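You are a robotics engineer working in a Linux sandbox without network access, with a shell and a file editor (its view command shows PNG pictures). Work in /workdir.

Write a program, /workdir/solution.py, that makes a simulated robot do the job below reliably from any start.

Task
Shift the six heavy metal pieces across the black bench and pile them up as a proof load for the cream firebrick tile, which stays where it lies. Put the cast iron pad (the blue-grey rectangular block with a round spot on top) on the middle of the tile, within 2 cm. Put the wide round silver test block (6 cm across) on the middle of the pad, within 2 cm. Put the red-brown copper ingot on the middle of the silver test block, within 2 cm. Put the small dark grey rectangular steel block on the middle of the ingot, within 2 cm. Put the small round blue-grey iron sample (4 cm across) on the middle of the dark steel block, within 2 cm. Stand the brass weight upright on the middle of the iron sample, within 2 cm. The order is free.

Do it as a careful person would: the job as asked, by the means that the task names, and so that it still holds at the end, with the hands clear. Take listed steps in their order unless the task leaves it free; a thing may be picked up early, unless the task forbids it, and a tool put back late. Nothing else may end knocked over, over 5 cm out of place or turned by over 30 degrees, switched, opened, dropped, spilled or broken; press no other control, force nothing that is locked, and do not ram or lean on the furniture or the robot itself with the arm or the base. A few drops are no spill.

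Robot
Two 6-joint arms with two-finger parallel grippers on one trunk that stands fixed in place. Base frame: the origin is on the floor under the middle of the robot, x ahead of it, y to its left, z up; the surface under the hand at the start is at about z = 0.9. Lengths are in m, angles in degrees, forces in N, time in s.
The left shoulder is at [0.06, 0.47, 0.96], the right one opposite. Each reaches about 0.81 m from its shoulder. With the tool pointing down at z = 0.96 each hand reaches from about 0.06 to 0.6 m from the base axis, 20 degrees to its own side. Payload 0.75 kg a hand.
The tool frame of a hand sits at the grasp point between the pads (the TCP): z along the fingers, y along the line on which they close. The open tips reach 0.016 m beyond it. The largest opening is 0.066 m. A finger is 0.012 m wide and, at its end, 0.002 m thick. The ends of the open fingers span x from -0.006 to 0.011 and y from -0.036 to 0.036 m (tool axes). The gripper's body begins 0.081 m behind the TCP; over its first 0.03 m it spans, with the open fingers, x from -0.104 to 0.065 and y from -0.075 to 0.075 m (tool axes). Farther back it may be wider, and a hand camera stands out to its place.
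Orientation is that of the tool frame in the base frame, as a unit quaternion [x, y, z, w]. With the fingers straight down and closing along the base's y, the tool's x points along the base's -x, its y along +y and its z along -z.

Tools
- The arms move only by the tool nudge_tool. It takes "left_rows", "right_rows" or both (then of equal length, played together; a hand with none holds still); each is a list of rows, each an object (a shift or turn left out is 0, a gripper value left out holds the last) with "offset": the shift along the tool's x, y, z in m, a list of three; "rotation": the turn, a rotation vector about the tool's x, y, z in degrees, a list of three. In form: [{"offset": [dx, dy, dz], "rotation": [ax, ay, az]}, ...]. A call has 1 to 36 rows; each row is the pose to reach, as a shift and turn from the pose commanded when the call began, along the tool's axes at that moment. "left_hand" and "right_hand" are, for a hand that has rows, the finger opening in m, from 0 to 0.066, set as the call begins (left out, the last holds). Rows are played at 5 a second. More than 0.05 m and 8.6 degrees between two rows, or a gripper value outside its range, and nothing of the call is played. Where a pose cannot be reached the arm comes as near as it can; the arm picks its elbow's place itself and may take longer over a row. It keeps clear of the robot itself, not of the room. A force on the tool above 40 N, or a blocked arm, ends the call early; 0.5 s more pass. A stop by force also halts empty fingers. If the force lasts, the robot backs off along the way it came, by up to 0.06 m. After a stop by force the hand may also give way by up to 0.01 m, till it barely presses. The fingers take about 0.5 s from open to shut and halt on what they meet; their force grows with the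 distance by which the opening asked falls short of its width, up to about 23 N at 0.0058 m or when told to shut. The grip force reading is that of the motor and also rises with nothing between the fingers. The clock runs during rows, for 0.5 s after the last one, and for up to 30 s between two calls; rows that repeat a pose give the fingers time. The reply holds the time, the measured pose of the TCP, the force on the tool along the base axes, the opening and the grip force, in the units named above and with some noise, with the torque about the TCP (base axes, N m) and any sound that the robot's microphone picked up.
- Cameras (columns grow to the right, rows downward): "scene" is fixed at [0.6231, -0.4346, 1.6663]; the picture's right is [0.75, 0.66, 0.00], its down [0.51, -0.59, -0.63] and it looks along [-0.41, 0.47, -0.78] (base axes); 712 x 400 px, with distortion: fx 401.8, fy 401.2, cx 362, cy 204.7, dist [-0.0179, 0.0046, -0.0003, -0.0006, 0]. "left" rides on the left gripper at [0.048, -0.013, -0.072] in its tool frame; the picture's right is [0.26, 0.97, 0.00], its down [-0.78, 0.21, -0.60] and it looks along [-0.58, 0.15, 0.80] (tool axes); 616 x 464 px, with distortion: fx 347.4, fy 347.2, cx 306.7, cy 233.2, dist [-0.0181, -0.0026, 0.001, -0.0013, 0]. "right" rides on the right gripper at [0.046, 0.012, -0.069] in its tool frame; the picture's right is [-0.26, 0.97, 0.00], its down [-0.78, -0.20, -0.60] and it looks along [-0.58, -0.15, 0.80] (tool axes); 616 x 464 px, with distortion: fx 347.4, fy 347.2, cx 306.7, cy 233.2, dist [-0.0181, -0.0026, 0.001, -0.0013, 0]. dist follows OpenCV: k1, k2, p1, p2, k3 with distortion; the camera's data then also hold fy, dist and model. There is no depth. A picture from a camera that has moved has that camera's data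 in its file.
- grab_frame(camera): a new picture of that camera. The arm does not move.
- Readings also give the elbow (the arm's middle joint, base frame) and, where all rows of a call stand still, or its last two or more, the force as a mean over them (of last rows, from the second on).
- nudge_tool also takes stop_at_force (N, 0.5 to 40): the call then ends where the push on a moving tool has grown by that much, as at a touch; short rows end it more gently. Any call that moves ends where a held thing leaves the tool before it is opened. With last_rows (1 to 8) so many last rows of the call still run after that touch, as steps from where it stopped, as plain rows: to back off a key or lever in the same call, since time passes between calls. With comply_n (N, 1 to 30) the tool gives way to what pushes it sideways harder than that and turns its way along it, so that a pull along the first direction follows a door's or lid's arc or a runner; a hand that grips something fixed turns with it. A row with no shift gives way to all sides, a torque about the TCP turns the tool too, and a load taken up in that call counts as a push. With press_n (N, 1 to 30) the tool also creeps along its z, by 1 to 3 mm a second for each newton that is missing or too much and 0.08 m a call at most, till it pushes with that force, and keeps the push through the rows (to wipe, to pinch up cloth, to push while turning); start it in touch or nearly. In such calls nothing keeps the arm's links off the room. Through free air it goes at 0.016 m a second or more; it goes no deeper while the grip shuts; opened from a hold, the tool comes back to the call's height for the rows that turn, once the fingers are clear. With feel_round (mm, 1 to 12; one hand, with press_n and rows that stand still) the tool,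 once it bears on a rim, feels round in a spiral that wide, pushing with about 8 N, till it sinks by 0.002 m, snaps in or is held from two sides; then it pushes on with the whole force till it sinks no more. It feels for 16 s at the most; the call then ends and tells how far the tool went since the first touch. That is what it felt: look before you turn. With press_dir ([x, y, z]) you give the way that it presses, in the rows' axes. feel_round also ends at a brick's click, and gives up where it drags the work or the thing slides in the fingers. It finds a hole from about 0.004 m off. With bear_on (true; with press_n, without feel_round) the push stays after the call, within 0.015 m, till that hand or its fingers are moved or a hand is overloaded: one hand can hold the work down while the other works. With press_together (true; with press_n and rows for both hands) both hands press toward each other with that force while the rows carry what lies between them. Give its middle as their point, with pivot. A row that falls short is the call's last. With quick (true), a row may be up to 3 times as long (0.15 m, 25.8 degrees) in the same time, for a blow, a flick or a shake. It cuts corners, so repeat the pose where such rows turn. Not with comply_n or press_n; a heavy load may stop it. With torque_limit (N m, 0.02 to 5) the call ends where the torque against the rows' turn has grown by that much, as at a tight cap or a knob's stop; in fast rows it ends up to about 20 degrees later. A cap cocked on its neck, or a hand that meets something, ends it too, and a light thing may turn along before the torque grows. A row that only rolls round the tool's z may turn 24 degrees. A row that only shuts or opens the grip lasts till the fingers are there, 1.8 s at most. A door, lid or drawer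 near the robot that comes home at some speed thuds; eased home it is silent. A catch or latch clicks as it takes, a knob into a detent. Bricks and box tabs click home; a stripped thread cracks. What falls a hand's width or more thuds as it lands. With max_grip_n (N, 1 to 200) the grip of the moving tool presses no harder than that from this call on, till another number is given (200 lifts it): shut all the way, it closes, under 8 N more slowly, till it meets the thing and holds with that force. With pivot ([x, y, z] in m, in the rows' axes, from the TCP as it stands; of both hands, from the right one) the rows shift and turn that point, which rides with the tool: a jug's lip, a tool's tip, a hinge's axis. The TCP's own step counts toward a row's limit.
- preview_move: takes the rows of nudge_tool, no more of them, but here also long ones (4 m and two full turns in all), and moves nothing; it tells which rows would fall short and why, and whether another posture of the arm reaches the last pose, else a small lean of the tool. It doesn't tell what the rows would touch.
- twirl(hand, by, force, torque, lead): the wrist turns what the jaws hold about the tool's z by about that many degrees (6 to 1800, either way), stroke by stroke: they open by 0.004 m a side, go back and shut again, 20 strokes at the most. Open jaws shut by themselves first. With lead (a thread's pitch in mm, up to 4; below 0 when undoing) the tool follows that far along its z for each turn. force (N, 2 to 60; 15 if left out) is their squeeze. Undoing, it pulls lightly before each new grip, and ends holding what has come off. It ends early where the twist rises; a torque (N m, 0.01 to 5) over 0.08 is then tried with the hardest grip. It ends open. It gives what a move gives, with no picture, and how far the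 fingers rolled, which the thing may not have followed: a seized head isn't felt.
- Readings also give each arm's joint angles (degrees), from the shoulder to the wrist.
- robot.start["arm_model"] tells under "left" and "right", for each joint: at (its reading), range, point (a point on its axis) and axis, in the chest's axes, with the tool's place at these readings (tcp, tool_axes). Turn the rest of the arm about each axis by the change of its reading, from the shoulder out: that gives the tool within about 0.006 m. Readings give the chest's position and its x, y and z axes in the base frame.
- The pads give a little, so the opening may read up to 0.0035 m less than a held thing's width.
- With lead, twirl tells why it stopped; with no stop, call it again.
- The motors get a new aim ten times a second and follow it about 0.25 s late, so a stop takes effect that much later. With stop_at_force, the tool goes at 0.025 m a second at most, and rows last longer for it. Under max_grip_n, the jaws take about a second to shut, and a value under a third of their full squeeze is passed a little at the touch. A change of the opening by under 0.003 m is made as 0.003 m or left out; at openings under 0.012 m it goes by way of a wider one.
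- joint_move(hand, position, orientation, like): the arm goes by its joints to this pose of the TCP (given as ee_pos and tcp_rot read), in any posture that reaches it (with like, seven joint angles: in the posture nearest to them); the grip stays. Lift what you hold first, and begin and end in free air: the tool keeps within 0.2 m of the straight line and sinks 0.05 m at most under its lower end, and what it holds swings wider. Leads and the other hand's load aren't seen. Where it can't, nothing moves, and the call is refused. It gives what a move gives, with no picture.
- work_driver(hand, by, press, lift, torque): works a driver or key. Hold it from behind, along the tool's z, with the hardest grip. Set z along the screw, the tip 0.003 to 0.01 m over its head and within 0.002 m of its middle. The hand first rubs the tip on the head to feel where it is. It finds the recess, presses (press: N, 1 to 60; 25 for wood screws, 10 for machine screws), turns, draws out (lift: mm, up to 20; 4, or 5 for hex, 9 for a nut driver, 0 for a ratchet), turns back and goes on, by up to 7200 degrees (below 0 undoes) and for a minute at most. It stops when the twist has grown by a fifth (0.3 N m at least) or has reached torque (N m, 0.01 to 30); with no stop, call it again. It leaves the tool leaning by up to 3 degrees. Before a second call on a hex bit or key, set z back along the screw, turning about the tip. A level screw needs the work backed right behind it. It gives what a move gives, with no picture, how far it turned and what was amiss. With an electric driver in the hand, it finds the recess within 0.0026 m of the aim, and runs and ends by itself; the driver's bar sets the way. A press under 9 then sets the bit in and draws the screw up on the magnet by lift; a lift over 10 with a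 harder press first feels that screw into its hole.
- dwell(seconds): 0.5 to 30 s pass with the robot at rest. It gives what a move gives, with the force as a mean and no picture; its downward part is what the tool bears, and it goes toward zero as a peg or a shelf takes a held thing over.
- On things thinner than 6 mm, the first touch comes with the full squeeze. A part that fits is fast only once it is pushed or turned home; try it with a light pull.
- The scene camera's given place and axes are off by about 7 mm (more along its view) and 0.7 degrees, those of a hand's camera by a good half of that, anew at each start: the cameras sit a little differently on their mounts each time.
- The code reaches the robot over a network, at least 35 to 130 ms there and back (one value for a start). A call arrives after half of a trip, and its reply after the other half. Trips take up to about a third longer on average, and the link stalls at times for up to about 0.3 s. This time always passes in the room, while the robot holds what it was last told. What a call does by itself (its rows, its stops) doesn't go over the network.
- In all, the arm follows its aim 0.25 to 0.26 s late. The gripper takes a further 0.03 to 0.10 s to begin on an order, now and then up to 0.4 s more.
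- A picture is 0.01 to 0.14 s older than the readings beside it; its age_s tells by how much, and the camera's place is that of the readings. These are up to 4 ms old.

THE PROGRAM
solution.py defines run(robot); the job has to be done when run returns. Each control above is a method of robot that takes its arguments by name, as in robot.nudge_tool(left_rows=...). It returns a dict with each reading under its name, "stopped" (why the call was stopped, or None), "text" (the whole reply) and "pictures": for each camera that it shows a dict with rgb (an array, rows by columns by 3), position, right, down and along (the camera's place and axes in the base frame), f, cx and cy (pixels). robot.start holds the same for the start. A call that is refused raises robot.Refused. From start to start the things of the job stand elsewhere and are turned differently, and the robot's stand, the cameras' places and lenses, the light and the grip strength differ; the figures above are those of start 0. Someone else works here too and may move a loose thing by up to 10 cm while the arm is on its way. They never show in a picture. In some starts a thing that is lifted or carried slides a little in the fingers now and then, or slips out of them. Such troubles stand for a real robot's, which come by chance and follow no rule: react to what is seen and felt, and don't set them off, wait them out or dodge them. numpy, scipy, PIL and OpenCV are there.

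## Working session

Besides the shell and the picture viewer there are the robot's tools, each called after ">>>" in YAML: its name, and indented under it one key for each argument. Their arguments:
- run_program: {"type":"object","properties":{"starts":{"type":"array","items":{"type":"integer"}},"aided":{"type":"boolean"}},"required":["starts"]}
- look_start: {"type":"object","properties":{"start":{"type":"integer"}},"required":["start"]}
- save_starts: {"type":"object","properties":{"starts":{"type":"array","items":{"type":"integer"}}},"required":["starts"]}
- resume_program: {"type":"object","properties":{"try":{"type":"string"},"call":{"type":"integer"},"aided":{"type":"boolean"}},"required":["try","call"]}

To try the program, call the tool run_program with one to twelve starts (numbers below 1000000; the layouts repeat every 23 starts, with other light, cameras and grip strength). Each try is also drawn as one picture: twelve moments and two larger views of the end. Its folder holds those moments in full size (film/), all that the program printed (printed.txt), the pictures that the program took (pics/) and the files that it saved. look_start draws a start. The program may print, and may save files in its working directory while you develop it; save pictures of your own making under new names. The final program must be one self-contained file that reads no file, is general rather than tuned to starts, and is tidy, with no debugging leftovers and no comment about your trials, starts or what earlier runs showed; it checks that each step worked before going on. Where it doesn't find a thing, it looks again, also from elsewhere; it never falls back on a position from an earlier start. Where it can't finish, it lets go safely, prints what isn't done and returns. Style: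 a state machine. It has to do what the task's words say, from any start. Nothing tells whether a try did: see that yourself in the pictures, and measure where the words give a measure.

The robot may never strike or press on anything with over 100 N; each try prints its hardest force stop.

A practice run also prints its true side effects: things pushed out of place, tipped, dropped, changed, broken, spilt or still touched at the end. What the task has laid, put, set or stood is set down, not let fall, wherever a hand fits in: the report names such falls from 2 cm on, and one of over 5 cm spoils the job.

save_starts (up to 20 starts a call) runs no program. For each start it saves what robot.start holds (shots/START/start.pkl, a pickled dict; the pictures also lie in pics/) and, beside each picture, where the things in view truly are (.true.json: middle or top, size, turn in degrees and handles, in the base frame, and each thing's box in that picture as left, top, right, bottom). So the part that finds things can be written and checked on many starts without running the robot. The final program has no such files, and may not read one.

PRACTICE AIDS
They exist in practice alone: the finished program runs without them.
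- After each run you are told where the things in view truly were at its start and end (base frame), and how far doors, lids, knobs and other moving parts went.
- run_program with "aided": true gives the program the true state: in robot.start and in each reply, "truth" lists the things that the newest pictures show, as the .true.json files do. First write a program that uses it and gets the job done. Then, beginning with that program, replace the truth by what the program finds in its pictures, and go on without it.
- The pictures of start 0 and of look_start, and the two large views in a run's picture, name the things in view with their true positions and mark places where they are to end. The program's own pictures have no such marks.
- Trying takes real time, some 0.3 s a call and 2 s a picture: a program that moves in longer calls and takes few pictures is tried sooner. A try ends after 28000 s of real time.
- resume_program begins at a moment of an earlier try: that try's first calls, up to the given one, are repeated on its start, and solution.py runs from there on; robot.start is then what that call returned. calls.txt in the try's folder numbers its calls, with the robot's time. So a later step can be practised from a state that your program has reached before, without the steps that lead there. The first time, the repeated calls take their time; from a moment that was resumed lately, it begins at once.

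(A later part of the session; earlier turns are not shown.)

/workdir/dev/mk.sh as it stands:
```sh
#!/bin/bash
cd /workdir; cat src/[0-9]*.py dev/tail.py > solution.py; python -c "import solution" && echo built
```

```bash
cd /workdir && cat src/2_vision.py; cat dev/tail.py dev/sm.py
```

```text
# ------------------------------------------------------------------ pictures

# Bounds on log(red / green), log(blue / green) and the mean level of a top face.
COLOURS = {"cream": ((-0.20, -0.30, 70), (0.22, 0.22, 256)),
           "silver": ((-0.20, -0.22, 70), (0.20, 0.25, 256)),
           "blue-grey": ((-0.28, -0.10, 65), (0.12, 0.32, 256)),
           "dark grey": ((-0.18, -0.28, 35), (0.22, 0.14, 215)),
           "red-brown": ((0.35, -1.00, 25), (0.98, -0.18, 220)),
           "brass": ((0.03, -1.60, 30), (0.42, -0.33, 230)),
           "red": ((0.50, -0.30, 25), (2.50, 0.30, 220))}
WORK_AREA = np.array([[0.2, -0.55], [0.82, 0.5]])
CELL = 0.002
DIRECTIONS = 12


@dataclass
class Fit:
    """A model laid on a picture, as a twist from where it was expected."""
    frame: np.ndarray
    twist: np.ndarray
    expected: np.ndarray
    spread: np.ndarray
    top_match: float = 1.0
    contour_match: float = 1.0
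    share: float = 1.0

    @property
    def match(self):
        return max(self.top_match, self.contour_match)

    @property
    def both(self):
        return (self.top_match + self.contour_match) / 2

    @property
    def surprise(self):
        return self.twist @ np.linalg.solve(self.expected, self.twist)


@dataclass
class Outline:
    """The points of a model's edges that show in a view. Off the contour a
    rounded edge may seem to lie anywhere within the slack."""
    points: np.ndarray
    tangents: np.ndarray
    on_top: np.ndarray
    on_contour: np.ndarray
    share: float = 1.0
    slack: float = 0.0


class View:
    """One picture, freed of distortion, and the joint readings it was taken at."""

    def __init__(self, picture, joints):
        self.joints = joints
        self.focal = np.array([picture["f"], picture.get("fy", picture["f"])])
        self.centre = np.array([picture["cx"], picture["cy"]])
        rgb = np.asarray(picture["rgb"], np.float32)
        self.size = np.array(rgb.shape[1::-1])
        matrix = np.r_[np.c_[np.diag(self.focal), self.centre], [Z]]
        maps = cv2.initUndistortRectifyMap(matrix, np.array(picture.get("dist", np.zeros(5)), float),
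                                           None, matrix, rgb.shape[1::-1], cv2.CV_32FC1)
        rgb = cv2.remap(rgb, *maps, cv2.INTER_LINEAR, borderMode=cv2.BORDER_REPLICATE)
        self.image = cv2.GaussianBlur(rgb, (0, 0), 0.7)
        axes = np.array([picture["right"], picture["down"], picture["along"]]).T
        self.reported = pose(picture["position"], Rotation.from_matrix(axes).as_matrix())
        self.camera = self.reported
        self.covered = np.zeros(rgb.shape[:2], np.uint8)
        self.edge_list = None

    @property
    def eye(self):
        return self.camera[:3, 3]

    def pixels(self, points):
        local = (points - self.eye) @ self.camera[:3, :3]
        return local[..., :2] / np.maximum(local[..., 2:], 0.003) * self.focal + self.centre

    def rays(self, pixels):
        flat = (pixels - self.centre) / self.focal
        return unit(np.c_[flat, np.ones(len(flat))] @ self.camera[:3, :3].T)

    def at_height(self, pixels, height):
        rays = self.rays(pixels)
        return self.eye + rays * (height - self.eye[2]) / np.minimum(rays[:, 2:], -0.02)

    def cover_fingers(self, tool, opening):
        for side in (-1, 1):
            corners = np.array([[x, side * (finger_gap(opening) / 2 + y), z]
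                                for z, *section in FINGER for x in section[:2] for y in section[2:]])
            outline = cv2.convexHull(self.pixels(carried(tool, corners)).astype(np.int32))
            cv2.fillConvexPoly(self.covered, outline, 1)
        self.covered = cv2.dilate(self.covered, np.ones((7, 7), np.uint8))

    def shows(self, points, blockers=()):
        pixels = self.pixels(points)
        inside = ((pixels > 4) & (pixels < self.size - 5)).all(-1)
        inside &= (points - self.eye) @ self.camera[:3, 2] > 0.02
        cells = np.where(inside[..., None], pixels, 0).astype(int)
        inside &= self.covered[cells[..., 1], cells[..., 0]] == 0
        if len(blockers) and inside.any():
            inside[inside] = ~hidden(self.eye, points[inside], blockers)
        return inside

    def colours(self, pixels):
        pixels = pixels.astype(np.float32)
        return cv2.remap(self.image, pixels[..., 0], pixels[..., 1], cv2.INTER_LINEAR,
                         borderMode=cv2.BORDER_REPLICATE)

    def top_colours(self, kind, frame, blockers):
        rim, normals = kind.body.rim(0.004)
        points = carried(frame, 0.95 * rim - (kind.body.bevel + 0.0025) * normals + kind.body.top * Z)
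        points = points[self.shows(points, blockers)]
        return self.colours(self.pixels(points)[None])[0] + 1 if len(points) > 2 else None

    def has_colour(self, kind, frame, blockers=()):
        """Whether the thing's top, as far as it shows, evenly has the kind's colour."""
        colours = self.top_colours(kind, frame, blockers)
        if colours is None:
            return False
        red, green, blue = middle = np.median(colours, axis=0)
        found = np.array([np.log(red / green), np.log(blue / green), middle.mean()])
        least, most = COLOURS[kind.colour]
        even = np.linalg.norm(colours - middle, axis=1) < 0.33 * np.linalg.norm(middle)
        return bool(((found >= least) & (found <= most)).all() and even.mean() > 0.65)

    def stands_out(self, kind, frame, blockers, on_bench):
        """Whether most of the thing's surround differs from its top. The bench is darker."""
        outline = self.outline_of(kind, blockers)(frame)
        pixels = self.pixels(outline.points[outline.on_contour])
        middle = self.pixels(frame[:3, 3] + kind.height / 2 * Z)
        around = self.colours((pixels + 7 * unit(pixels - middle))[None])[0]
        top = np.median(self.top_colours(kind, frame, blockers), axis=0)
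        if on_bench and kind not in (INGOT, WEIGHT, MOUNT):
            return (around.max(axis=1) < 0.85 * top.max()).mean() > 0.7
        return (np.linalg.norm(around - top, axis=1) > 0.07 * np.linalg.norm(top)).mean() > 0.8

    def edges_across(self, pixels, normals, reach):
        """The offsets and slopes of the edges on short lines through the pixels.
        A thin line, with the same colour on both sides, is no edge."""
        steps = np.arange(-reach - 4, reach + 4.01, 0.5)
        across = pixels[:, None] + steps[:, None] * normals[:, None]
        along = 1.5 * normals[:, None, ::-1] * [1, -1]
        profile = sum(self.colours(across + k * along) for k in (-1, 0, 1)) / 3
        slope = np.linalg.norm(profile[:, 8:-6] - profile[:, 6:-8], axis=2) / np.sqrt(3)
        contrast = np.linalg.norm(profile[:, 16:] - profile[:, :-16], axis=2) / np.sqrt(3)
        before, here, after = slope[:, :-2], slope[:, 1:-1], slope[:, 2:]
        peak = (here > before) & (here >= after)
        offsets = steps[8:-8] + 0.25 * (before - after) / np.minimum(before - 2 * here + after, -1e-6)
        return np.where(peak, offsets, 0), np.minimum(here, contrast / 2.5) * peak

    def fit(self, outline, frame, expected, start=None, reach=None):
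        """Lay an outline on the picture's edges.

        The outline is a function of the model's frame. Expected is the covariance
        of the twist from the frame to the truth. The matches are the shares of
        the top rim and of the contour that have found an edge.
        """
        twist = np.zeros(6) if start is None else twist_between(frame, start)
        stiffness = np.linalg.inv(expected)
        fine_passes = 0
        while fine_passes < 2:
            current = twisted(frame, twist)
            shown = outline(current)
            points, tangents = shown.points, shown.tangents
            if shown.on_top.sum() < 8 or shown.on_contour.sum() < 8:
                return None
            pixels = self.pixels(points)
            normals = unit(self.pixels(points + 1e-4 * tangents) - pixels)[:, ::-1] * [1, -1]
            depth = (points - self.eye) @ self.camera[:3, 2]
            pull = np.c_[normals * self.focal, -(normals * (pixels - self.centre)).sum(1)]
            pull = pull @ self.camera[:3, :3].T / depth[:, None]
            jacobian = np.c_[pull, np.cross(points - current[:3, 3], pull)]
            slack = ~shown.on_contour * shown.slack * self.focal[0] / depth
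            if reach is None:
                blur = np.sqrt(((jacobian @ expected) * jacobian).sum(1).mean())
                reach = int(np.clip(2.5 * blur + 2, 5, 20))
            offsets, slopes = self.edges_across(pixels, normals, reach)
            strength = slopes ** 2 / (slopes ** 2 + 25)
            step = np.zeros(6)
            for width in reach * np.array([0.5, 0.45, 0.4, 0.35, 0.3]):
                likely = strength * np.exp(-0.5 * ((offsets - (jacobian @ step)[:, None]) / width) ** 2)
                total = likely.sum(1)
                target = (likely * offsets).sum(1) / np.maximum(total, 1e-9)
                weight = total / (total + 0.25) / (max(2.0, width ** 2) + 4 * slack ** 2)
                information = stiffness + jacobian.T @ (jacobian * weight[:, None])
                step = np.linalg.solve(information, jacobian.T @ (weight * target) - stiffness @ twist)
            twist = twist + step
            fine_passes += reach <= 3
            reach = max(3, int(reach * 0.6))
        offsets, slopes = self.edges_across(pixels, normals, 6)
        close = np.abs(offsets - (jacobian @ step)[:, None]) < 1.1 + slack[:, None]
        matched = np.clip((slopes * close).max(1) / 2 - 0.75, 0, 1)
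        return Fit(twisted(frame, twist), twist, expected, np.linalg.inv(information),
                   matched[shown.on_top].mean(), matched[shown.on_contour].mean(), shown.share)

    def outline_of(self, kind, blockers):
        """The kind's outline as a function of its frame."""
        def outline(frame):
            eye = carried(np.linalg.inv(frame), self.eye[None])[0]
            step = np.clip(np.linalg.norm(eye) / 70, 0.002, 0.004)
            groups = []
            for part in kind.parts:
                points, tangents, contour = part.edges(eye, step)
                top = (points[:, 2] > part.top - 1.3 * part.bevel) & (np.abs(tangents[:, 2]) < 0.5)
                free = ~hidden(eye, points, [other.solid(-0.001) for other in kind.parts
                                             if other.bottom > part.bottom])
                groups.append((points[free], tangents[free], top[free], contour[free]))
            points, tangents, top, contour = (np.concatenate(column) for column in zip(*groups))
            points, tangents = carried(frame, points), tangents @ frame[:3, :3].T
            shown = self.shows(points, blockers)
            return Outline(points[shown], tangents[shown], top[shown], contour[shown],
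                           (shown & top).sum() / max(top.sum(), 1), 0.5 * kind.body.bevel)
        return outline

    def edge_points(self):
        """All edge pixels, with a step along each edge and its strength."""
        if self.edge_list is None:
            slopes = np.stack([cv2.Sobel(self.image, -1, *order) / 8 for order in ((1, 0), (0, 1))], -1)
            channel = np.linalg.norm(slopes, axis=-1).argmax(-1)
            slopes = np.take_along_axis(slopes, channel[..., None, None], 2)[:, :, 0]
            scaled = (16 * slopes).astype(np.int16)
            ridge = cv2.Canny(scaled[..., 0].copy(), scaled[..., 1].copy(), 32, 48, L2gradient=True)
            rows, columns = np.nonzero((ridge > 0) & (self.covered == 0))
            slopes = slopes[rows, columns]
            self.edge_list = (np.c_[columns, rows], unit(slopes)[:, ::-1] * [1, -1],
                              np.clip(np.linalg.norm(slopes, axis=1) / 4 - 0.4, 0, 1))
        return self.edge_list

    def candidates(self, kind, level, area):
        """Scores and frames where the kind's top rim fits, its foot on that level."""
        height = level + kind.body.top
        margin = int(kind.body.length / CELL * 0.62) + 1
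        origin = area[0] - margin * CELL
        shape = ((area[1] - area[0]) / CELL).astype(int)
        padded = shape + 2 * margin

        pixels, along, strength = self.edge_points()
        points = self.at_height(pixels, height)[:, :2]
        along = self.at_height(pixels + along, height)[:, :2] - points
        cells = np.round((points - origin) / CELL).astype(int)
        inside = ((cells >= 0) & (cells < padded)).all(1)
        sector = np.arctan2(along[inside, 1], along[inside, 0]) / np.pi * DIRECTIONS
        maps = np.zeros((DIRECTIONS, *padded), np.float32)
        for nearest in (np.floor(sector), np.ceil(sector)):
            np.maximum.at(maps, (nearest.astype(int) % DIRECTIONS, *cells[inside].T), strength[inside])
        grid = np.stack([*np.indices(padded), np.zeros(padded)], -1) * CELL + [*origin, height]
        unseen = 0.3 * ~self.shows(grid)
        maps = [np.maximum(cv2.GaussianBlur(cv2.dilate(layer, np.ones((3, 3))), (0, 0), 0.7), unseen)
                .astype(np.float32) for layer in maps]

        rim, normals = kind.body.rim((kind.body.length + kind.body.width) / 16)
        turns = 1 if kind.body.round else int(np.pi * kind.body.length / 0.008)
        yaws = np.arange(turns) * np.pi / turns
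        scores = np.zeros((turns, *shape), np.float32)
        for score, yaw in zip(scores, yaws):
            offsets = np.round(carried(turn(Z, yaw), rim)[:, :2] / CELL).astype(int) + margin
            sectors = (np.arctan2(normals[:, 1], normals[:, 0]) + yaw + np.pi / 2) / np.pi * DIRECTIONS
            for (row, column), sector in zip(offsets, np.round(sectors).astype(int) % DIRECTIONS):
                score += maps[sector][row:row + shape[0], column:column + shape[1]]
        best = scores.max(0) / len(rim)
        found = []
        for cell in np.argwhere((best >= cv2.dilate(best, np.ones((7, 7)))) & (best > 0.5)):
            yaw = yaws[scores[:, cell[0], cell[1]].argmax()]
            frame = pose([*(area[0] + cell * CELL), level]) @ turn(Z, yaw)
            if self.has_colour(kind, frame):
                found.append((float(best[cell[0], cell[1]]), frame))
        return found

    def blue_buttons(self):
        """Pixels of the blue spots that have a red switch to their right."""
        red, green, blue = np.moveaxis(self.image + 8, -1, 0)
        mask = (blue > 1.8 * red) & (blue > 1.15 * green) & (blue > 70) & (self.covered == 0)
        _, _, stats, centres = cv2.connectedComponentsWithStats(mask.astype(np.uint8))
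        result = []
        for area, pixel in zip(stats[1:, cv2.CC_STAT_AREA], centres[1:]):
            point = self.at_height(pixel[None], BENCH + BLUE_BUTTON[2])[0]
            size = np.sqrt(area) * np.linalg.norm(point - self.eye) / self.focal[0]
            around = np.mgrid[0:1, -2:3, -2:3].reshape(3, -1).T * 0.004
            switch = self.colours(self.pixels(point - BLUE_BUTTON + RED_SWITCH + around)[None])[0] + 8
            whole = self.shows(point + 2.5 * around[[0, 4, 20, 24]] * 0.6).all()
            if whole and 0.009 < size < 0.024 and (switch[:, 0] > 1.9 * switch[:, 1]).mean() > 0.15:
                result.append(pixel)
        return result


def fit_held(view, tool, kind, grip):
    """The grip as the picture shows it, or None. A held thing may have slid
    between the fingers, or turned about the line on which they close."""
    frame = tool @ np.linalg.inv(grip)
    point = carried(tool, GRIP_POINT[None])[0]
    axes = lever(frame[:3, 3] - point) @ np.kron(np.eye(2), tool[:3, :3])
    outline = view.outline_of(kind, ())
    best = None
    for doubt, slides, angles in ((1, [0], [0]), (3, [0, 0.005, 0.01], [0, -9, 9, -18, 18])):
        deviations = [0.002 * doubt, 0.001, 0.002 * doubt, 1.2 * DEG, 3 * doubt * DEG, 1.5 * DEG]
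        expected = axes @ np.diag(deviations) ** 2 @ axes.T
        for slide, angle in product(slides, angles):
            start = pose(point - slide * Z) @ turn(tool[:3, 1], angle * DEG) @ pose(-point) @ frame
            fit = view.fit(outline, frame, expected, start, 12)
            if fit and fit.surprise < 30 and (best is None or fit.both > best.both):
                best = fit
        if best and best.match > 0.8 and best.both > 0.7:
            return np.linalg.inv(best.frame) @ tool
    return None


def finger_edges():
    """Points and tangents on the edges of the open fingers that a hand camera sees."""
    near_tip, far_tip = (0.0108, 0.0333, 0.016), (-0.0014, 0.0330, 0.0155)
    points, tangents = [], []
    for start, end, count in ((near_tip, far_tip, 8), (far_tip, (-0.0175, 0.0374, -0.030), 24),
                              ((0.0086, 0.0361, 0.014), (0.014, 0.047, -0.012), 20)):
        for mirror in ((1, 1, 1), (1, -1, 1)):
            points.append(np.linspace(start, end, count + 2)[1:-1] * mirror)
            tangents.append(np.tile(unit(np.subtract(end, start)) * mirror, (count, 1)))
    return np.vstack(points), np.vstack(tangents)


def fit_fingers(view, mount):
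    """How the open fingers lie to the camera, as a twist in the camera's axes
    from where the nominal mount has them. The view's pose is the identity."""
    points, tangents = finger_edges()
    points, tangents = carried(np.linalg.inv(mount), points), tangents @ mount[:3, :3]
    pixels = view.pixels(points)
    normals = unit(view.pixels(points + 1e-4 * tangents) - pixels)[:, ::-1] * [1, -1]
    slopes = np.stack([cv2.Sobel(view.image, -1, *order) / 8 for order in ((1, 0), (0, 1))], -1)
    shifts = np.mgrid[-0.0105:0.0106:0.00075, -0.0105:0.0106:0.00075, -0.027:0.0271:0.0015].reshape(3, -1).T
    scores, maps = np.zeros(len(shifts)), {}
    for point, normal in zip(points, normals):
        sector = int(round(np.arctan2(normal[1], normal[0]) / np.pi * DIRECTIONS)) % DIRECTIONS
        if sector not in maps:
            across = np.linalg.norm(slopes @ normal, axis=-1)
            along = np.linalg.norm(slopes @ (normal[::-1] * [1, -1]), axis=-1)
            maps[sector] = cv2.GaussianBlur(np.clip((across - 1.5 * along - 2) / 10, 0, 1), (0, 0), 2)
        cells = np.clip(np.round(view.pixels(point + shifts)), 0, view.size - 1).astype(int)
        scores += maps[sector][cells[:, 1], cells[:, 0]]

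    def outline(frame):
        every = np.ones(len(points), bool)
        return Outline(carried(frame, points), tangents @ frame[:3, :3].T, every, every)

    expected = np.diag(np.array([0.004, 0.004, 0.009, 0.005, 0.005, 0.005]) ** 2)
    return view.fit(outline, np.eye(4), expected, pose(shifts[scores.argmax()]), reach=7)


# ---- development only
import pickle, time, traceback
np.set_printoptions(suppress=True, precision=1, linewidth=200)
class Rec:
    def __init__(s, r): s.r = r; s.start = r.start; s.Refused = r.Refused; s.log = [('start', {}, r.start)]
    def __getattr__(s, n):
        def f(**k):
            try: out = getattr(s.r, n)(**k)
            except s.Refused as e: s.log.append((n, k, str(e))); raise
            s.log.append((n, k, out)); return out
        return f
TRACE = []; LAG = []
def D(*a): TRACE.append(' '.join(map(str, a)))
def instrument():
    global fit_held
    def wrap(name):
        f = getattr(Job, name)
        def g(self):
            D('==', name, '#%d' % len(self.robot.log), 't=%.0f' % max([e[2].get('time_s', 0) for e in self.robot.log[-4:] if isinstance(e[2], dict)] + [0])); out = f(self)
            if name == 'choose' and out is State.APPROACH:
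                t = self.transfer; T = t.piece.frame @ t.pick.grip
                D('  plan', t.piece.kind.name, t.hand.side, 'cost %.1f' % t.cost, 'yaw %.0f tilt %.0f' % (np.arctan2(-T[0, 1], T[1, 1]) / DEG, np.arcsin(-t.pick.grip[2, 0]) / DEG), 'imb %.1f open %.0f' % (imbalance(t.piece.kind, t.pick.grip), 1000 * t.pick.opening), 'lift', 1000 * np.array(t.pick.lift).ravel(), 'to', t.goal.support.kind.name if t.goal.support else 1000 * t.goal.spot)
            if name in ('survey', 'inspect'): D('  world', *['%s %s' % (t.kind.name.split()[0], 1000 * np.r_[t.place, t.level]) for t in self.world.known()], 1000 * self.world.microscope)
            return out
        setattr(Job, name, g)
    for s in State:
        if s is not State.DONE: wrap(s.name.lower())
    sb = Job.setback
    def setback(self, m, s): D('!!', m); return sb(self, m, s)
    Job.setback = setback
    lk = Job.look
    def look(self):
        rel = lambda: {t: carried(np.linalg.inv(self.hand.tool), t.frame[None, :3, 3])[0] for t in self.world.known()}
        a = rel(); g = self.held; s = lk(self); b = rel()
        o = ['%s:%s%s' % (k.name[:3] + k.name.split()[-1][:1], v.name[0], '%.1f' % (1000 * np.linalg.norm(b[t] - a[t])) if t in a and t in b and v is Sight.SEEN else '') for k, v in s.items() if v is not Sight.OUT_OF_VIEW for t in [self.world.things[k]]]
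        D('  look#%d' % (len(self.robot.log) - 1), *o, '' if g is None else 'grip %s' % (twist_between(np.linalg.inv(g), np.linalg.inv(self.held)) * np.repeat([1000, 1 / DEG], 3)))
        return s
    Job.look = look
    mv = Hand.move
    def move(self, path, pace, opening=None, free=True):
        mv(self, path, pace, opening, free); D('  move', self.side[0], len(path), 'to', 1000 * path[-1][:3, 3], 'miss', 1000 * self.miss(path[-1]), 'ang %.1f' % (gap_between(self.tool, path[-1])[1] / DEG))
    Hand.move = move
    pr = Hand.play_rows
    def play_rows(self, tools, opening, free):
        before = self.joints; pr(self, tools, opening, free)
        LAG.append((self.side, before, tools[-1][0], self.play, self.calibration.load, self.arm.solve(self.command), self.joints, free, self.arm.torques(self.joints, self.calibration.load)))
    Hand.play_rows = play_rows
    lo = Hand.lower_to_touch
    def lower(self, reach):
        a = self.tool; n = len(self.robot.log); out = lo(self, reach); D('  lowered', 1000 * (self.tool - a)[:3, 3], 'steps', len(self.robot.log) - n, out); return out
    Hand.lower_to_touch = lower
    so = Hand.set_opening
    def set_opening(self, o):
        a = self.tool; so(self, o); D('  opening %.1f -> %.1f' % (1000 * o, 1000 * self.opening), 'moved', 1000 * (self.tool - a)[:3, 3])
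    Hand.set_opening = set_opening
def run(robot):
    instrument(); rec = Rec(robot)
    try: Job(rec).run()
    except Exception: D(traceback.format_exc()); print(traceback.format_exc()[-700:])
    finally:
        open('trace.txt', 'w').write('\n'.join(TRACE) + '\n'); pickle.dump(rec.log, open('log.pkl', 'wb')); pickle.dump(LAG, open('lag.pkl', 'wb'))
import sys,glob,re
for d in sys.argv[1:]:
  for f in sorted(glob.glob(f'/workdir/runs/{d}*/trace.txt')):
    T=open(f).read().split('\n');print(f.split('/')[-2],T[[i for i,l in enumerate(T) if l.startswith('==')][-1]])
    for i,l in enumerate(T):
        if l.startswith('==') : n=l.split()[2]
        if l.startswith('!!') or 'Error' in l: print('   ',n,l[:170])
        elif l.startswith('  plan') and (float(l.split('cost')[1].split()[0])>5 or l.endswith(']')): print('   ',n,l[:170])
```

```bash
cd /workdir && bash dev/mk.sh
```

```text
built
```

>>> run_program:
  starts: [3,5,7,8]

```text
start 3: the program ran to its end; ended at 741 s after 268 calls; force stops 0; side effects: kept coin tipped; picture: runs/011_start3/film.png
truly, at the start (base frame, m): cast iron pad middle [0.448, -0.244, 0.91], turned -90.0 degrees; firebrick tile middle [0.328, -0.115, 0.916], turned -40.0 degrees; hardness test block middle [0.344, 0.0, 0.907], turned -90.0 degrees; copper ingot sample middle [0.441, -0.148, 0.911], turned -90.0 degrees; steel block middle [0.336, 0.092, 0.912], turned 179.0 degrees; spark sample middle [0.289, 0.152, 0.909], turned 3.0 degrees; brass weight middle [0.531, -0.18, 0.929], turned -92.0 degrees; metallurgical microscope photo button middle [0.385, 0.098, 0.946], slid to -0.0 (shut 0.0, open 0.004); metallurgical microscope power switch middle [0.385, 0.05, 0.941], turned to -0.0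 degrees (shut 0.0, open 24.0); microscope lamp knob middle [0.379, 0.16, 0.94], turned to 0.0 degrees (shut 0.0, open 120.0); specimen mount middle [0.349, 0.23, 0.91], turned -110.0 degrees; focus knob middle [0.46, 0.01, 0.948], turned to 0.0 degrees (shut 0.0, open 270.0); objective turret middle [0.617, 0.108, 1.017], turned to 0.0 degrees (shut 0.0, open 120.0); specimen dryer heat switch middle [0.455, 0.42, 0.943], turned to -0.0 degrees (shut 0.0, open 24.0); dishes drawer middle [0.515, 0.07, 0.764], slid to 0.0 (shut 0.0, open 0.44)
truly, at the end (base frame, m): cast iron pad middle [0.327, -0.111, 0.942], turned -39.0 degrees; firebrick tile middle [0.328, -0.114, 0.916], turned -40.0 degrees; hardness test block middle [0.328, -0.112, 0.959], turned -100.0 degrees; copper ingot sample middle [0.327, -0.111, 0.978], turned -75.0 degrees; steel block middle [0.33, -0.11, 1.001], turned 135.0 degrees; spark sample middle [0.29, 0.146, 0.92], turned 46.0 degrees; brass weight middle [0.531, -0.18, 0.929], turned -92.0 degrees; specimen dryer power switch middle [0.455, 0.47, 0.943], turned to -0.0 degrees (shut 0.0, open 24.0); ultrasonic bath power switch middle [0.444, 0.597, 0.945], turned to -0.0 degrees (shut 0.0, open 24.0); specimen dryer heat switch middle [0.455, 0.42, 0.943], turned to -0.0 degrees (shut 0.0, open 24.0); specimen mount middle [0.349, 0.23, 0.91], turned -110.0 degrees; microscope lamp knob middle [0.379, 0.16, 0.94], turned to 0.0 degrees (shut 0.0, open 120.0)
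truly, parts that move: metallurgical microscope photo button slides from 0 (shut) to 4 (open) mm: -0 at the start, -0 to -0 on the way, -0 at the end; metallurgical microscope power switch turns from 0 (shut) to 24 (open) degrees: -0 at the start, -0 to -0 on the way, -0 at the end; microscope lamp knob turns from 0 (shut) to 120 (open) degrees: 0 at the start, 0 to 0 on the way, 0 at the end; focus knob turns from 0 (shut) to 270 (open) degrees: 0 at the start, 0 to 0 on the way, 0 at the end; objective turret turns from 0 (shut) to 120 (open) degrees: 0 at the start, 0 to 0 on the way, 0 at the end; specimen dryer heat switch turns from 0 (shut) to 24 (open) degrees: -0 at the start, -0 to -0 on the way, -0 at the end; dishes drawer slides from 0 (shut) to 440 (open) mm: 0 at the start, 0 to 0 on the way, 0 at the end; dryer fan turns from 0 (shut) to 360 (open) degrees: 0 at the start, 0 to 0 on the way, 0 at the end
A move has ended early: stopped in row 5 (right hand): the held thing left the tool; the commanded pose is now the measured one
The iron sample has slipped out.
A move has ended early: stopped in row 6 (right hand): the held thing left the tool; the commanded pose is now the measured one
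The iron sample has slipped out.
A move has ended early: row 20 steps farther than a row can; nothing moved
A move has ended early: row 20 steps farther than a row can; nothing moved
A move has ended early: row 20 steps farther than a row can; nothing moved
The iron sample is nowhere to be seen.
Not on the pile: iron sample, brass weight.

start 5: the program did not end by itself; ended at 11008 s after 94226 calls; force stops 1, the hardest at 40 N; side effects: kept block is still touched; picture: runs/011_start5/film.png
truly, at the start (base frame, m): cast iron pad middle [0.389, -0.239, 0.91], turned -90.0 degrees; firebrick tile middle [0.406, -0.114, 0.916], turned -97.0 degrees; hardness test block middle [0.394, 0.002, 0.907], turned -179.0 degrees; copper ingot sample middle [0.521, -0.193, 0.911], turned -90.0 degrees; steel block middle [0.353, 0.11, 0.912], turned -80.0 degrees; spark sample middle [0.386, 0.194, 0.909], turned 76.0 degrees; brass weight middle [0.605, -0.156, 0.929], turned 139.0 degrees; microscope lamp knob middle [0.429, 0.11, 0.94], turned to 0.0 degrees (shut 0.0, open 120.0); metallurgical microscope photo button middle [0.434, 0.048, 0.946], slid to -0.0 (shut 0.0, open 0.004); metallurgical microscope power switch middle [0.435, 0.0, 0.941], turned to -0.0 degrees (shut 0.0, open 24.0); specimen mount middle [0.37, 0.258, 0.91], turned -110.0 degrees; focus knob middle [0.51, -0.04, 0.948], turned to 0.0 degrees (shut 0.0, open 270.0); objective turret middle [0.667, 0.058, 1.017], turned to 0.0 degrees (shut 0.0, open 120.0); specimen dryer power switch middle [0.505, 0.42, 0.943], turned to -0.0 degrees (shut 0.0, open 24.0)
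truly, at the end (base frame, m): cast iron pad middle [0.406, -0.114, 0.942], turned -98.0 degrees; firebrick tile middle [0.406, -0.114, 0.916], turned -97.0 degrees; hardness test block middle [0.407, -0.112, 0.959], turned 174.0 degrees; copper ingot sample middle [0.406, -0.112, 0.978], turned -90.0 degrees; steel block middle [0.354, 0.103, 0.964], turned -81.0 degrees; spark sample middle [0.386, 0.194, 0.909], turned 76.0 degrees; brass weight middle [0.605, -0.156, 0.929], turned 139.0 degrees; microscope lamp knob middle [0.429, 0.11, 0.94], turned to 0.0 degrees (shut 0.0, open 120.0); metallurgical microscope photo button middle [0.434, 0.048, 0.946], slid to -0.0 (shut 0.0, open 0.004); metallurgical microscope power switch middle [0.435, 0.0, 0.941], turned to -0.0 degrees (shut 0.0, open 24.0); specimen mount middle [0.37, 0.258, 0.91], turned -110.0 degrees; focus knob middle [0.51, -0.04, 0.948], turned to 0.0 degrees (shut 0.0, open 270.0); specimen dryer heat switch middle [0.505, 0.37, 0.943], turned to -0.0 degrees (shut 0.0, open 24.0); dishes drawer middle [0.565, 0.02, 0.764], slid to 0.0 (shut 0.0, open 0.44); objective turret middle [0.667, 0.058, 1.017], turned to 0.0 degrees (shut 0.0, open 120.0); ultrasonic bath power switch middle [0.494, 0.547, 0.945], turned to -0.0 degrees (shut 0.0, open 24.0)
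truly, parts that move: microscope lamp knob turns from 0 (shut) to 120 (open) degrees: 0 at the start, 0 to 0 on the way, 0 at the end; metallurgical microscope photo button slides from 0 (shut) to 4 (open) mm: -0 at the start, -0 to -0 on the way, -0 at the end; metallurgical microscope power switch turns from 0 (shut) to 24 (open) degrees: -0 at the start, -0 to -0 on the way, -0 at the end; focus knob turns from 0 (shut) to 270 (open) degrees: 0 at the start, 0 to 0 on the way, 0 at the end; objective turret turns from 0 (shut) to 120 (open) degrees: 0 at the start, 0 to 0 on the way, 0 at the end; specimen dryer power switch turns from 0 (shut) to 24 (open) degrees: -0 at the start, -0 to -0 on the way, -0 at the end; specimen dryer heat switch turns from 0 (shut) to 24 (open) degrees: -0 at the start, -0 to -0 on the way, -0 at the end; ultrasonic bath power switch turns from 0 (shut) to 24 (open) degrees: -0 at the start, -0 to -0 on the way, -0 at the end
 early: row 1 steps farther than a row can; nothing moved
A move has ended early: row 1 steps farther than a row can; nothing moved
A move has ended early: row 1 steps farther than a row can; nothing moved
A move has ended early: row 1 steps farther than a row can; nothing moved
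A move has ended early: row 1 steps farther than a row can; nothing moved
A move has ended early: row 1 steps farther than a row can; nothing moved
A move has ended early: row 1 steps farther than a row can; nothing moved
A move has ended early: row 1 steps farther than a row can; nothing moved
A move has ended early: row 1 steps farther than a row can; nothing moved
A move has ended early: row 1 steps farther than a row can; nothing moved
A move has ended early: row 1 steps farther than a row can; nothing moved
A move has ended early: row 1 steps farther than a row can; nothing moved
A move has ended early: row 1 steps farther than a row can; nothing moved
A move has ended early: row 1 steps farther than a row can; nothing moved
A move has ended early: row 1 steps farther than a row can; nothing moved
A move has ended early: row 1 steps farther than a row can; nothing moved
A move has ended early: row 1 steps farther than a row can; nothing moved
A move has ended early: row 1 steps farther than a row can; nothing moved
A move has ended early: row 1 steps farther than a row can; nothing moved
A move has ended early: row 1 steps farther than a row can; nothing moved
A move has ended early: row 1 steps farther than a row can; nothing moved
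A move has ended early: row 1 steps farther than a row can; nothing moved
A move has ended early: row 1 steps farther than a row can; nothing moved
A move has ended early: row 1 steps farther than a row can; nothing moved
A move has ended early: row 1 steps farther than a row can; nothing moved
A move has ended early: row 1 steps farther than a row can; nothing moved
A move has ended early: row 1 steps farther than a row can; nothing moved
A move has ended early: row 1 steps farther than a row can; nothing moved
A move has ended early: row 1 steps farther than a row can; nothing moved
A move has ended early: row 1 steps farther than a row can; nothing moved
A move has ended early: row 1 steps farther than a row can; nothing moved
A move has ended early: row 1 steps farther than a row can; nothing moved
A move has ended early: row 1 steps farther than a row can; nothing moved
A move has ended early: row 1 steps farther than a row can; nothing moved

start 7: the program ran to its end; ended at 602 s after 253 calls; force stops 0; side effects: none; picture: runs/011_start7/film.png
truly, at the start (base frame, m): cast iron pad middle [0.385, -0.269, 0.91], turned -90.0 degrees; firebrick tile middle [0.327, -0.068, 0.916], turned -16.0 degrees; hardness test block middle [0.34, 0.092, 0.907], turned 13.0 degrees; copper ingot sample middle [0.571, -0.206, 0.911], turned -90.0 degrees; steel block middle [0.293, 0.182, 0.912], turned -56.0 degrees; spark sample middle [0.297, 0.26, 0.909], turned 45.0 degrees; brass weight middle [0.449, -0.062, 0.929], turned -24.0 degrees; metallurgical microscope photo button middle [0.385, 0.098, 0.946], slid to -0.0 (shut 0.0, open 0.004); microscope lamp knob middle [0.379, 0.16, 0.94], turned to 0.0 degrees (shut 0.0, open 120.0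); metallurgical microscope power switch middle [0.385, 0.05, 0.941], turned to -0.0 degrees (shut 0.0, open 24.0); focus knob middle [0.46, 0.01, 0.948], turned to 0.0 degrees (shut 0.0, open 270.0); specimen mount middle [0.32, 0.334, 0.91], turned -110.0 degrees; objective turret middle [0.617, 0.108, 1.017], turned to 0.0 degrees (shut 0.0, open 120.0); specimen dryer heat switch middle [0.455, 0.42, 0.943], turned to -0.0 degrees (shut 0.0, open 24.0); dishes drawer middle [0.515, 0.07, 0.764], slid to 0.0 (shut 0.0, open 0.44)
truly, at the end (base frame, m): cast iron pad middle [0.328, -0.068, 0.942], turned -16.0 degrees; firebrick tile middle [0.327, -0.068, 0.916], turned -16.0 degrees; hardness test block middle [0.328, -0.069, 0.959], turned -34.0 degrees; copper ingot sample middle [0.329, -0.069, 0.978], turned -60.0 degrees; steel block middle [0.329, -0.07, 1.001], turned -60.0 degrees; spark sample middle [0.33, -0.071, 1.023], turned 9.0 degrees; brass weight middle [0.329, -0.071, 1.061], turned -9.0 degrees; specimen mount middle [0.32, 0.334, 0.91], turned -110.0 degrees; microscope lamp knob middle [0.379, 0.16, 0.94], turned to 0.0 degrees (shut 0.0, open 120.0)
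truly, parts that move: metallurgical microscope photo button slides from 0 (shut) to 4 (open) mm: -0 at the start, -0 to -0 on the way, -0 at the end; microscope lamp knob turns from 0 (shut) to 120 (open) degrees: 0 at the start, 0 to 0 on the way, 0 at the end; metallurgical microscope power switch turns from 0 (shut) to 24 (open) degrees: -0 at the start, -0 to -0 on the way, -0 at the end; focus knob turns from 0 (shut) to 270 (open) degrees: 0 at the start, 0 to 0 on the way, 0 at the end; objective turret turns from 0 (shut) to 120 (open) degrees: 0 at the start, 0 to 0 on the way, 0 at the end; specimen dryer heat switch turns from 0 (shut) to 24 (open) degrees: -0 at the start, -0 to -0 on the way, -0 at the end; dishes drawer slides from 0 (shut) to 440 (open) mm: 0 at the start, 0 to 0 on the way, 0 at the end; dryer fan turns from 0 (shut) to 360 (open) degrees: 0 at the start, 0 to 0 on the way, 0 at the end
The iron sample lies elsewhere than planned.
The iron sample lies elsewhere than planned.
The iron sample does not show where it is expected.
The brass weight does not show where it is expected.
The brass weight does not show where it is expected.
The brass weight does not show where it is expected.
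The brass weight does not show where it is expected.
The brass weight does not show where it is expected.
A move has ended early: row 23 steps farther than a row can; nothing moved
The brass weight does not show where it is expected.
The brass weight does not show where it is expected.
A move has ended early: row 8 steps farther than a row can; nothing moved
A move has ended early: row 2 steps farther than a row can; nothing moved
The pile is complete.

start 8: the program ran to its end; ended at 569 s after 312 calls; force stops 0; side effects: kept coin tipped; picture: runs/011_start8/film.png
truly, at the start (base frame, m): cast iron pad middle [0.382, -0.327, 0.91], turned -90.0 degrees; firebrick tile middle [0.316, -0.194, 0.916], turned 166.0 degrees; hardness test block middle [0.293, -0.015, 0.907], turned -175.0 degrees; copper ingot sample middle [0.46, -0.263, 0.911], turned -90.0 degrees; steel block middle [0.289, 0.11, 0.912], turned -177.0 degrees; spark sample middle [0.36, 0.1, 0.909], turned -90.0 degrees; brass weight middle [0.436, -0.174, 0.929], turned -34.0 degrees; ultrasonic bath power switch middle [0.444, 0.547, 0.945], turned to -0.0 degrees (shut 0.0, open 24.0); specimen dryer power switch middle [0.455, 0.42, 0.943], turned to -0.0 degrees (shut 0.0, open 24.0); ultrasonic bath start button middle [0.444, 0.588, 0.952], slid to -0.0 (shut 0.0, open 0.004); specimen dryer heat switch middle [0.455, 0.37, 0.943], turned to -0.0 degrees (shut 0.0, open 24.0); dryer fan middle [0.55, 0.38, 0.982], turned to 0.0 degrees (shut 0.0, open 360.0); metallurgical microscope power switch middle [0.385, 0.0, 0.941], turned to -0.0 degrees (shut 0.0, open 24.0); metallurgical microscope photo button middle [0.384, 0.048, 0.946], slid to -0.0 (shut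 0.0, open 0.004); specimen mount middle [0.365, 0.18, 0.91], turned -110.0 degrees; microscope lamp knob middle [0.379, 0.11, 0.94], turned to 0.0 degrees (shut 0.0, open 120.0)
truly, at the end (base frame, m): cast iron pad middle [0.315, -0.192, 0.942], turned -14.0 degrees; firebrick tile middle [0.316, -0.194, 0.916], turned 166.0 degrees; hardness test block middle [0.317, -0.192, 0.959], turned 171.0 degrees; copper ingot sample middle [0.316, -0.192, 0.978], turned -74.0 degrees; steel block middle [0.317, -0.191, 1.001], turned 122.0 degrees; spark sample middle [0.335, 0.111, 0.909], turned 97.0 degrees; brass weight middle [0.436, -0.174, 0.929], turned -34.0 degrees; specimen dryer heat switch middle [0.455, 0.37, 0.943], turned to -0.0 degrees (shut 0.0, open 24.0); dryer fan middle [0.55, 0.38, 0.982], turned to 0.0 degrees (shut 0.0, open 360.0); specimen mount middle [0.365, 0.18, 0.91], turned -110.0 degrees
truly, parts that move: ultrasonic bath power switch turns from 0 (shut) to 24 (open) degrees: -0 at the start, -0 to -0 on the way, -0 at the end; specimen dryer power switch turns from 0 (shut) to 24 (open) degrees: -0 at the start, -0 to -0 on the way, -0 at the end; ultrasonic bath start button slides from 0 (shut) to 4 (open) mm: -0 at the start, -0 to -0 on the way, -0 at the end; specimen dryer heat switch turns from 0 (shut) to 24 (open) degrees: -0 at the start, -0 to -0 on the way, -0 at the end; dryer fan turns from 0 (shut) to 360 (open) degrees: 0 at the start, 0 to 0 on the way, 0 at the end; metallurgical microscope power switch turns from 0 (shut) to 24 (open) degrees: -0 at the start, -0 to -0 on the way, -0 at the end; metallurgical microscope photo button slides from 0 (shut) to 4 (open) mm: -0 at the start, -0 to -0 on the way,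 -0 at the end; microscope lamp knob turns from 0 (shut) to 120 (open) degrees: 0 at the start, 0 to 0 on the way, 0 at the end
A move has ended early: stopped in row 5 (right hand): the held thing left the tool; the commanded pose is now the measured one
The iron sample has slipped out.
The iron sample does not show where it is expected.
The iron sample does not show where it is expected.
The iron sample does not show where it is expected.
The iron sample does not show where it is expected.
A move has ended early: row 8 steps farther than a row can; nothing moved
A move has ended early: row 8 steps farther than a row can; nothing moved
A move has ended early: row 9 steps farther than a row can; nothing moved
A move has ended early: row 8 steps farther than a row can; nothing moved
A move has ended early: row 8 steps farther than a row can; nothing moved
A move has ended early: row 8 steps farther than a row can; nothing moved
A move has ended early: row 8 steps farther than a row can; nothing moved
A move has ended early: row 8 steps farther than a row can; nothing moved
A move has ended early: row 8 steps farther than a row can; nothing moved
A move has ended early: row 9 steps farther than a row can; nothing moved
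A move has ended early: row 8 steps farther than a row can; nothing moved
A move has ended early: row 8 steps farther than a row can; nothing moved
A move has ended early: row 8 steps farther than a row can; nothing moved
A move has ended early: row 9 steps farther than a row can; nothing moved
A move has ended early: row 8 steps farther than a row can; nothing moved
A move has ended early: row 8 steps farther than a row can; nothing moved
A move has ended early: row 9 steps farther than a row can; nothing moved
A move has ended early: row 8 steps farther than a row can; nothing moved
A move has ended early: row 8 steps farther than a row can; nothing moved
A move has ended early: row 8 steps farther than a row can; nothing moved
A move has ended early: row 8 steps farther than a row can; nothing moved
A move has ended early: row 8 steps farther than a row can; nothing moved
A move has ended early: row 8 steps farther than a row can; nothing moved
A move has ended early: row 8 steps farther than a row can; nothing moved
A move has ended early: row 8 steps farther than a row can; nothing moved
A move has ended early: row 8 steps farther than a row can; nothing moved
Not on the pile: iron sample, brass weight.
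```

```bash
cd /workdir && ls runs/011_start5 && ls -la runs/011_start5 | head -20 && du -sh runs/* | tail -5 && df -h /workdir | tail -1
```

```text
calls.txt
film
film.png
pics
printed.txt
solution.py
total 7972
drwxr-xr-x  4 agent agent    4096 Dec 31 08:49 .
drwxr-xr-x 19 agent agent    4096 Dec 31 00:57 ..
-rw-r--r--  1 agent agent    2525 Jan  1  1970 calls.txt
drwxr-xr-x  2 agent agent    4096 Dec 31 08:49 film
-rw-r--r--  1 agent agent 1067965 Jan  1  1970 film.png
drwxr-xr-x  2 agent agent    4096 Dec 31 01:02 pics
-rw-r--r--  1 agent agent 6964251 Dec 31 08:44 printed.txt
-rw-r--r--  1 agent agent   99446 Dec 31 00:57 solution.py
37M	runs/010_start3
100M	runs/011_start3
25M	runs/011_start5
96M	runs/011_start7
105M	runs/011_start8
/dev/vda        252G  3.1G   79G   4% /
```

```bash
cd /workdir && grep -n "plan iron" -A45 runs/011_start3/trace.txt | cut -c1-190 | head -130
```

```text
139:  plan iron sample right cost 2.3 yaw 75 tilt 40 imb 0.0 open 60 lift [ 0.  0. 30.] to steel block
140-== approach #124 t=211
141-  move l 2 to [ 245.   498.1 1160. ] miss [-0.1  0.8 -0.1] ang 0.3
142-  move r 2 to [276.6 105.  976.5] miss [2.9 1.1 0.9] ang 0.4
143-  look#127 iros:S1.8 spem:S2.1 
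144-  move r 1 to [284.3 133.8 940.8] miss [ 0.4 -0.6  0.4] ang 0.4
145-  look#129 iros:S0.4 spem:S0.5 
146-  move r 1 to [288.2 148.3 922.8] miss [-0.4 -0.3 -0.1] ang 0.2
147-  look#131 iros:S0.3 spem:S0.3 
148-== grip #132 t=236
149-  opening 0.0 -> 41.0 moved [-0.2  0.5 -0. ]
150-== lift #133 t=237
151-!! A move has ended early: stopped in row 5 (right hand): the held thing left the tool; the commanded pose is now the measured one
152-== recover #134 t=239
153-  move r 1 to [283.4 131.9 986.8] miss [  2.3  -1.9 -17.4] ang 1.8
154-== choose #136 t=245
155-== search #136 t=245
156-  move r 1 to [ 261.6  121.5 1022.8] miss [0.9 0.1 2.3] ang 0.2
157-  look#140 iros:S9.0 
158-== choose #141 t=267
159:  plan iron sample right cost 1.8 yaw 75 tilt 40 imb 0.0 open 60 lift [ 0.  0. 30.] to steel block
160-== approach #141 t=267
161-  move r 1 to [276.5  98.4 976.5] miss [-1.8  0.3 -1.8] ang 0.3
162-  look#145 iros:S0.9 spem:S0.9 
163-  move r 1 to [283.5 128.1 940.8] miss [-1.   0.7  2.9] ang 0.1
164-  look#147 iros:S0.2 spem:S0.3 
165-  move r 1 to [283.5 128.  940.8] miss [-0.9 -1.1 -3.4] ang 0.4
166-  move r 1 to [283.5 128.  940.8] miss [1.2 1.  1.5] ang 0.3
167-  move r 1 to [283.5 128.  940.8] miss [0.8 0.4 0.4] ang 0.2
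168-  move r 1 to [287.4 142.6 922.8] miss [-0.3  0.1  1.6] ang 0.2
169-  look#152 iros:S0.1 spem:S0.1 
170-== grip #153 t=298
171-  opening 0.0 -> 40.7 moved [0.1 0.7 0.2]
172-== lift #154 t=300
173-!! A move has ended early: stopped in row 6 (right hand): the held thing left the tool; the commanded pose is now the measured one
174-== recover #155 t=302
175-  move r 1 to [282.2 125.7 985.8] miss [ -1.   -0.8 -17.9] ang 1.9
176-== choose #157 t=308
177-== search #157 t=308
178-  move r 1 to [ 260.6  115.6 1022.8] miss [ 0.2 -0.2  9.3] ang 0.8
179-  look#161 iros:M 
180-!! A move has ended early: row 20 steps farther than a row can; nothing moved
181-== recover #163 t=326
182-  move r 1 to [ 250.5  105.3 1039.8] miss [ 1.2 -0.3 -1. ] ang 0.4
183-== choose #165 t=331
184-== search #165 t=331
185-  move r 1 to [ 260.6  115.6 1022.8] miss [-0.2  1.5  1. ] ang 0.8
186-  look#166 iros:M 
187-!! A move has ended early: row 20 steps farther than a row can; nothing moved
188-== recover #168 t=334
189-  move r 1 to [ 250.3  103.8 1048. ] miss [0.6 0.6 1. ] ang 0.3
190-== choose #170 t=338
191-== search #170 t=338
192-  move r 1 to [ 260.6  115.6 1022.8] miss [ 0.2 -1.2 -0.1] ang 0.2
193-  look#171 iros:M 
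194-!! A move has ended early: row 20 steps farther than a row can; nothing moved
195-== recover #173 t=340
196-  move r 1 to [ 249.7  106.2 1048.9] miss [-0.  -0.5 -2. ] ang 0.3
197-== choose #175 t=344
198-== search #175 t=344
199-  move r 1 to [ 260.6  115.6 1022.8] miss [ 0.3 -0.3 -5.3] ang 0.7
200-  look#176 iros:M 
201-  move r 2 to [ 226.3  116.2 1007.2] miss [ 0.3  0.9 -3. ] ang 0.2
202-  look#184 iros:M spem:S0.5 
203-  move r 1 to [ 284.8   78.5 1007.2] miss [-0.6  0.3  0.7] ang 0.2
204-  look#188 iros:M spem:S0.2 
```

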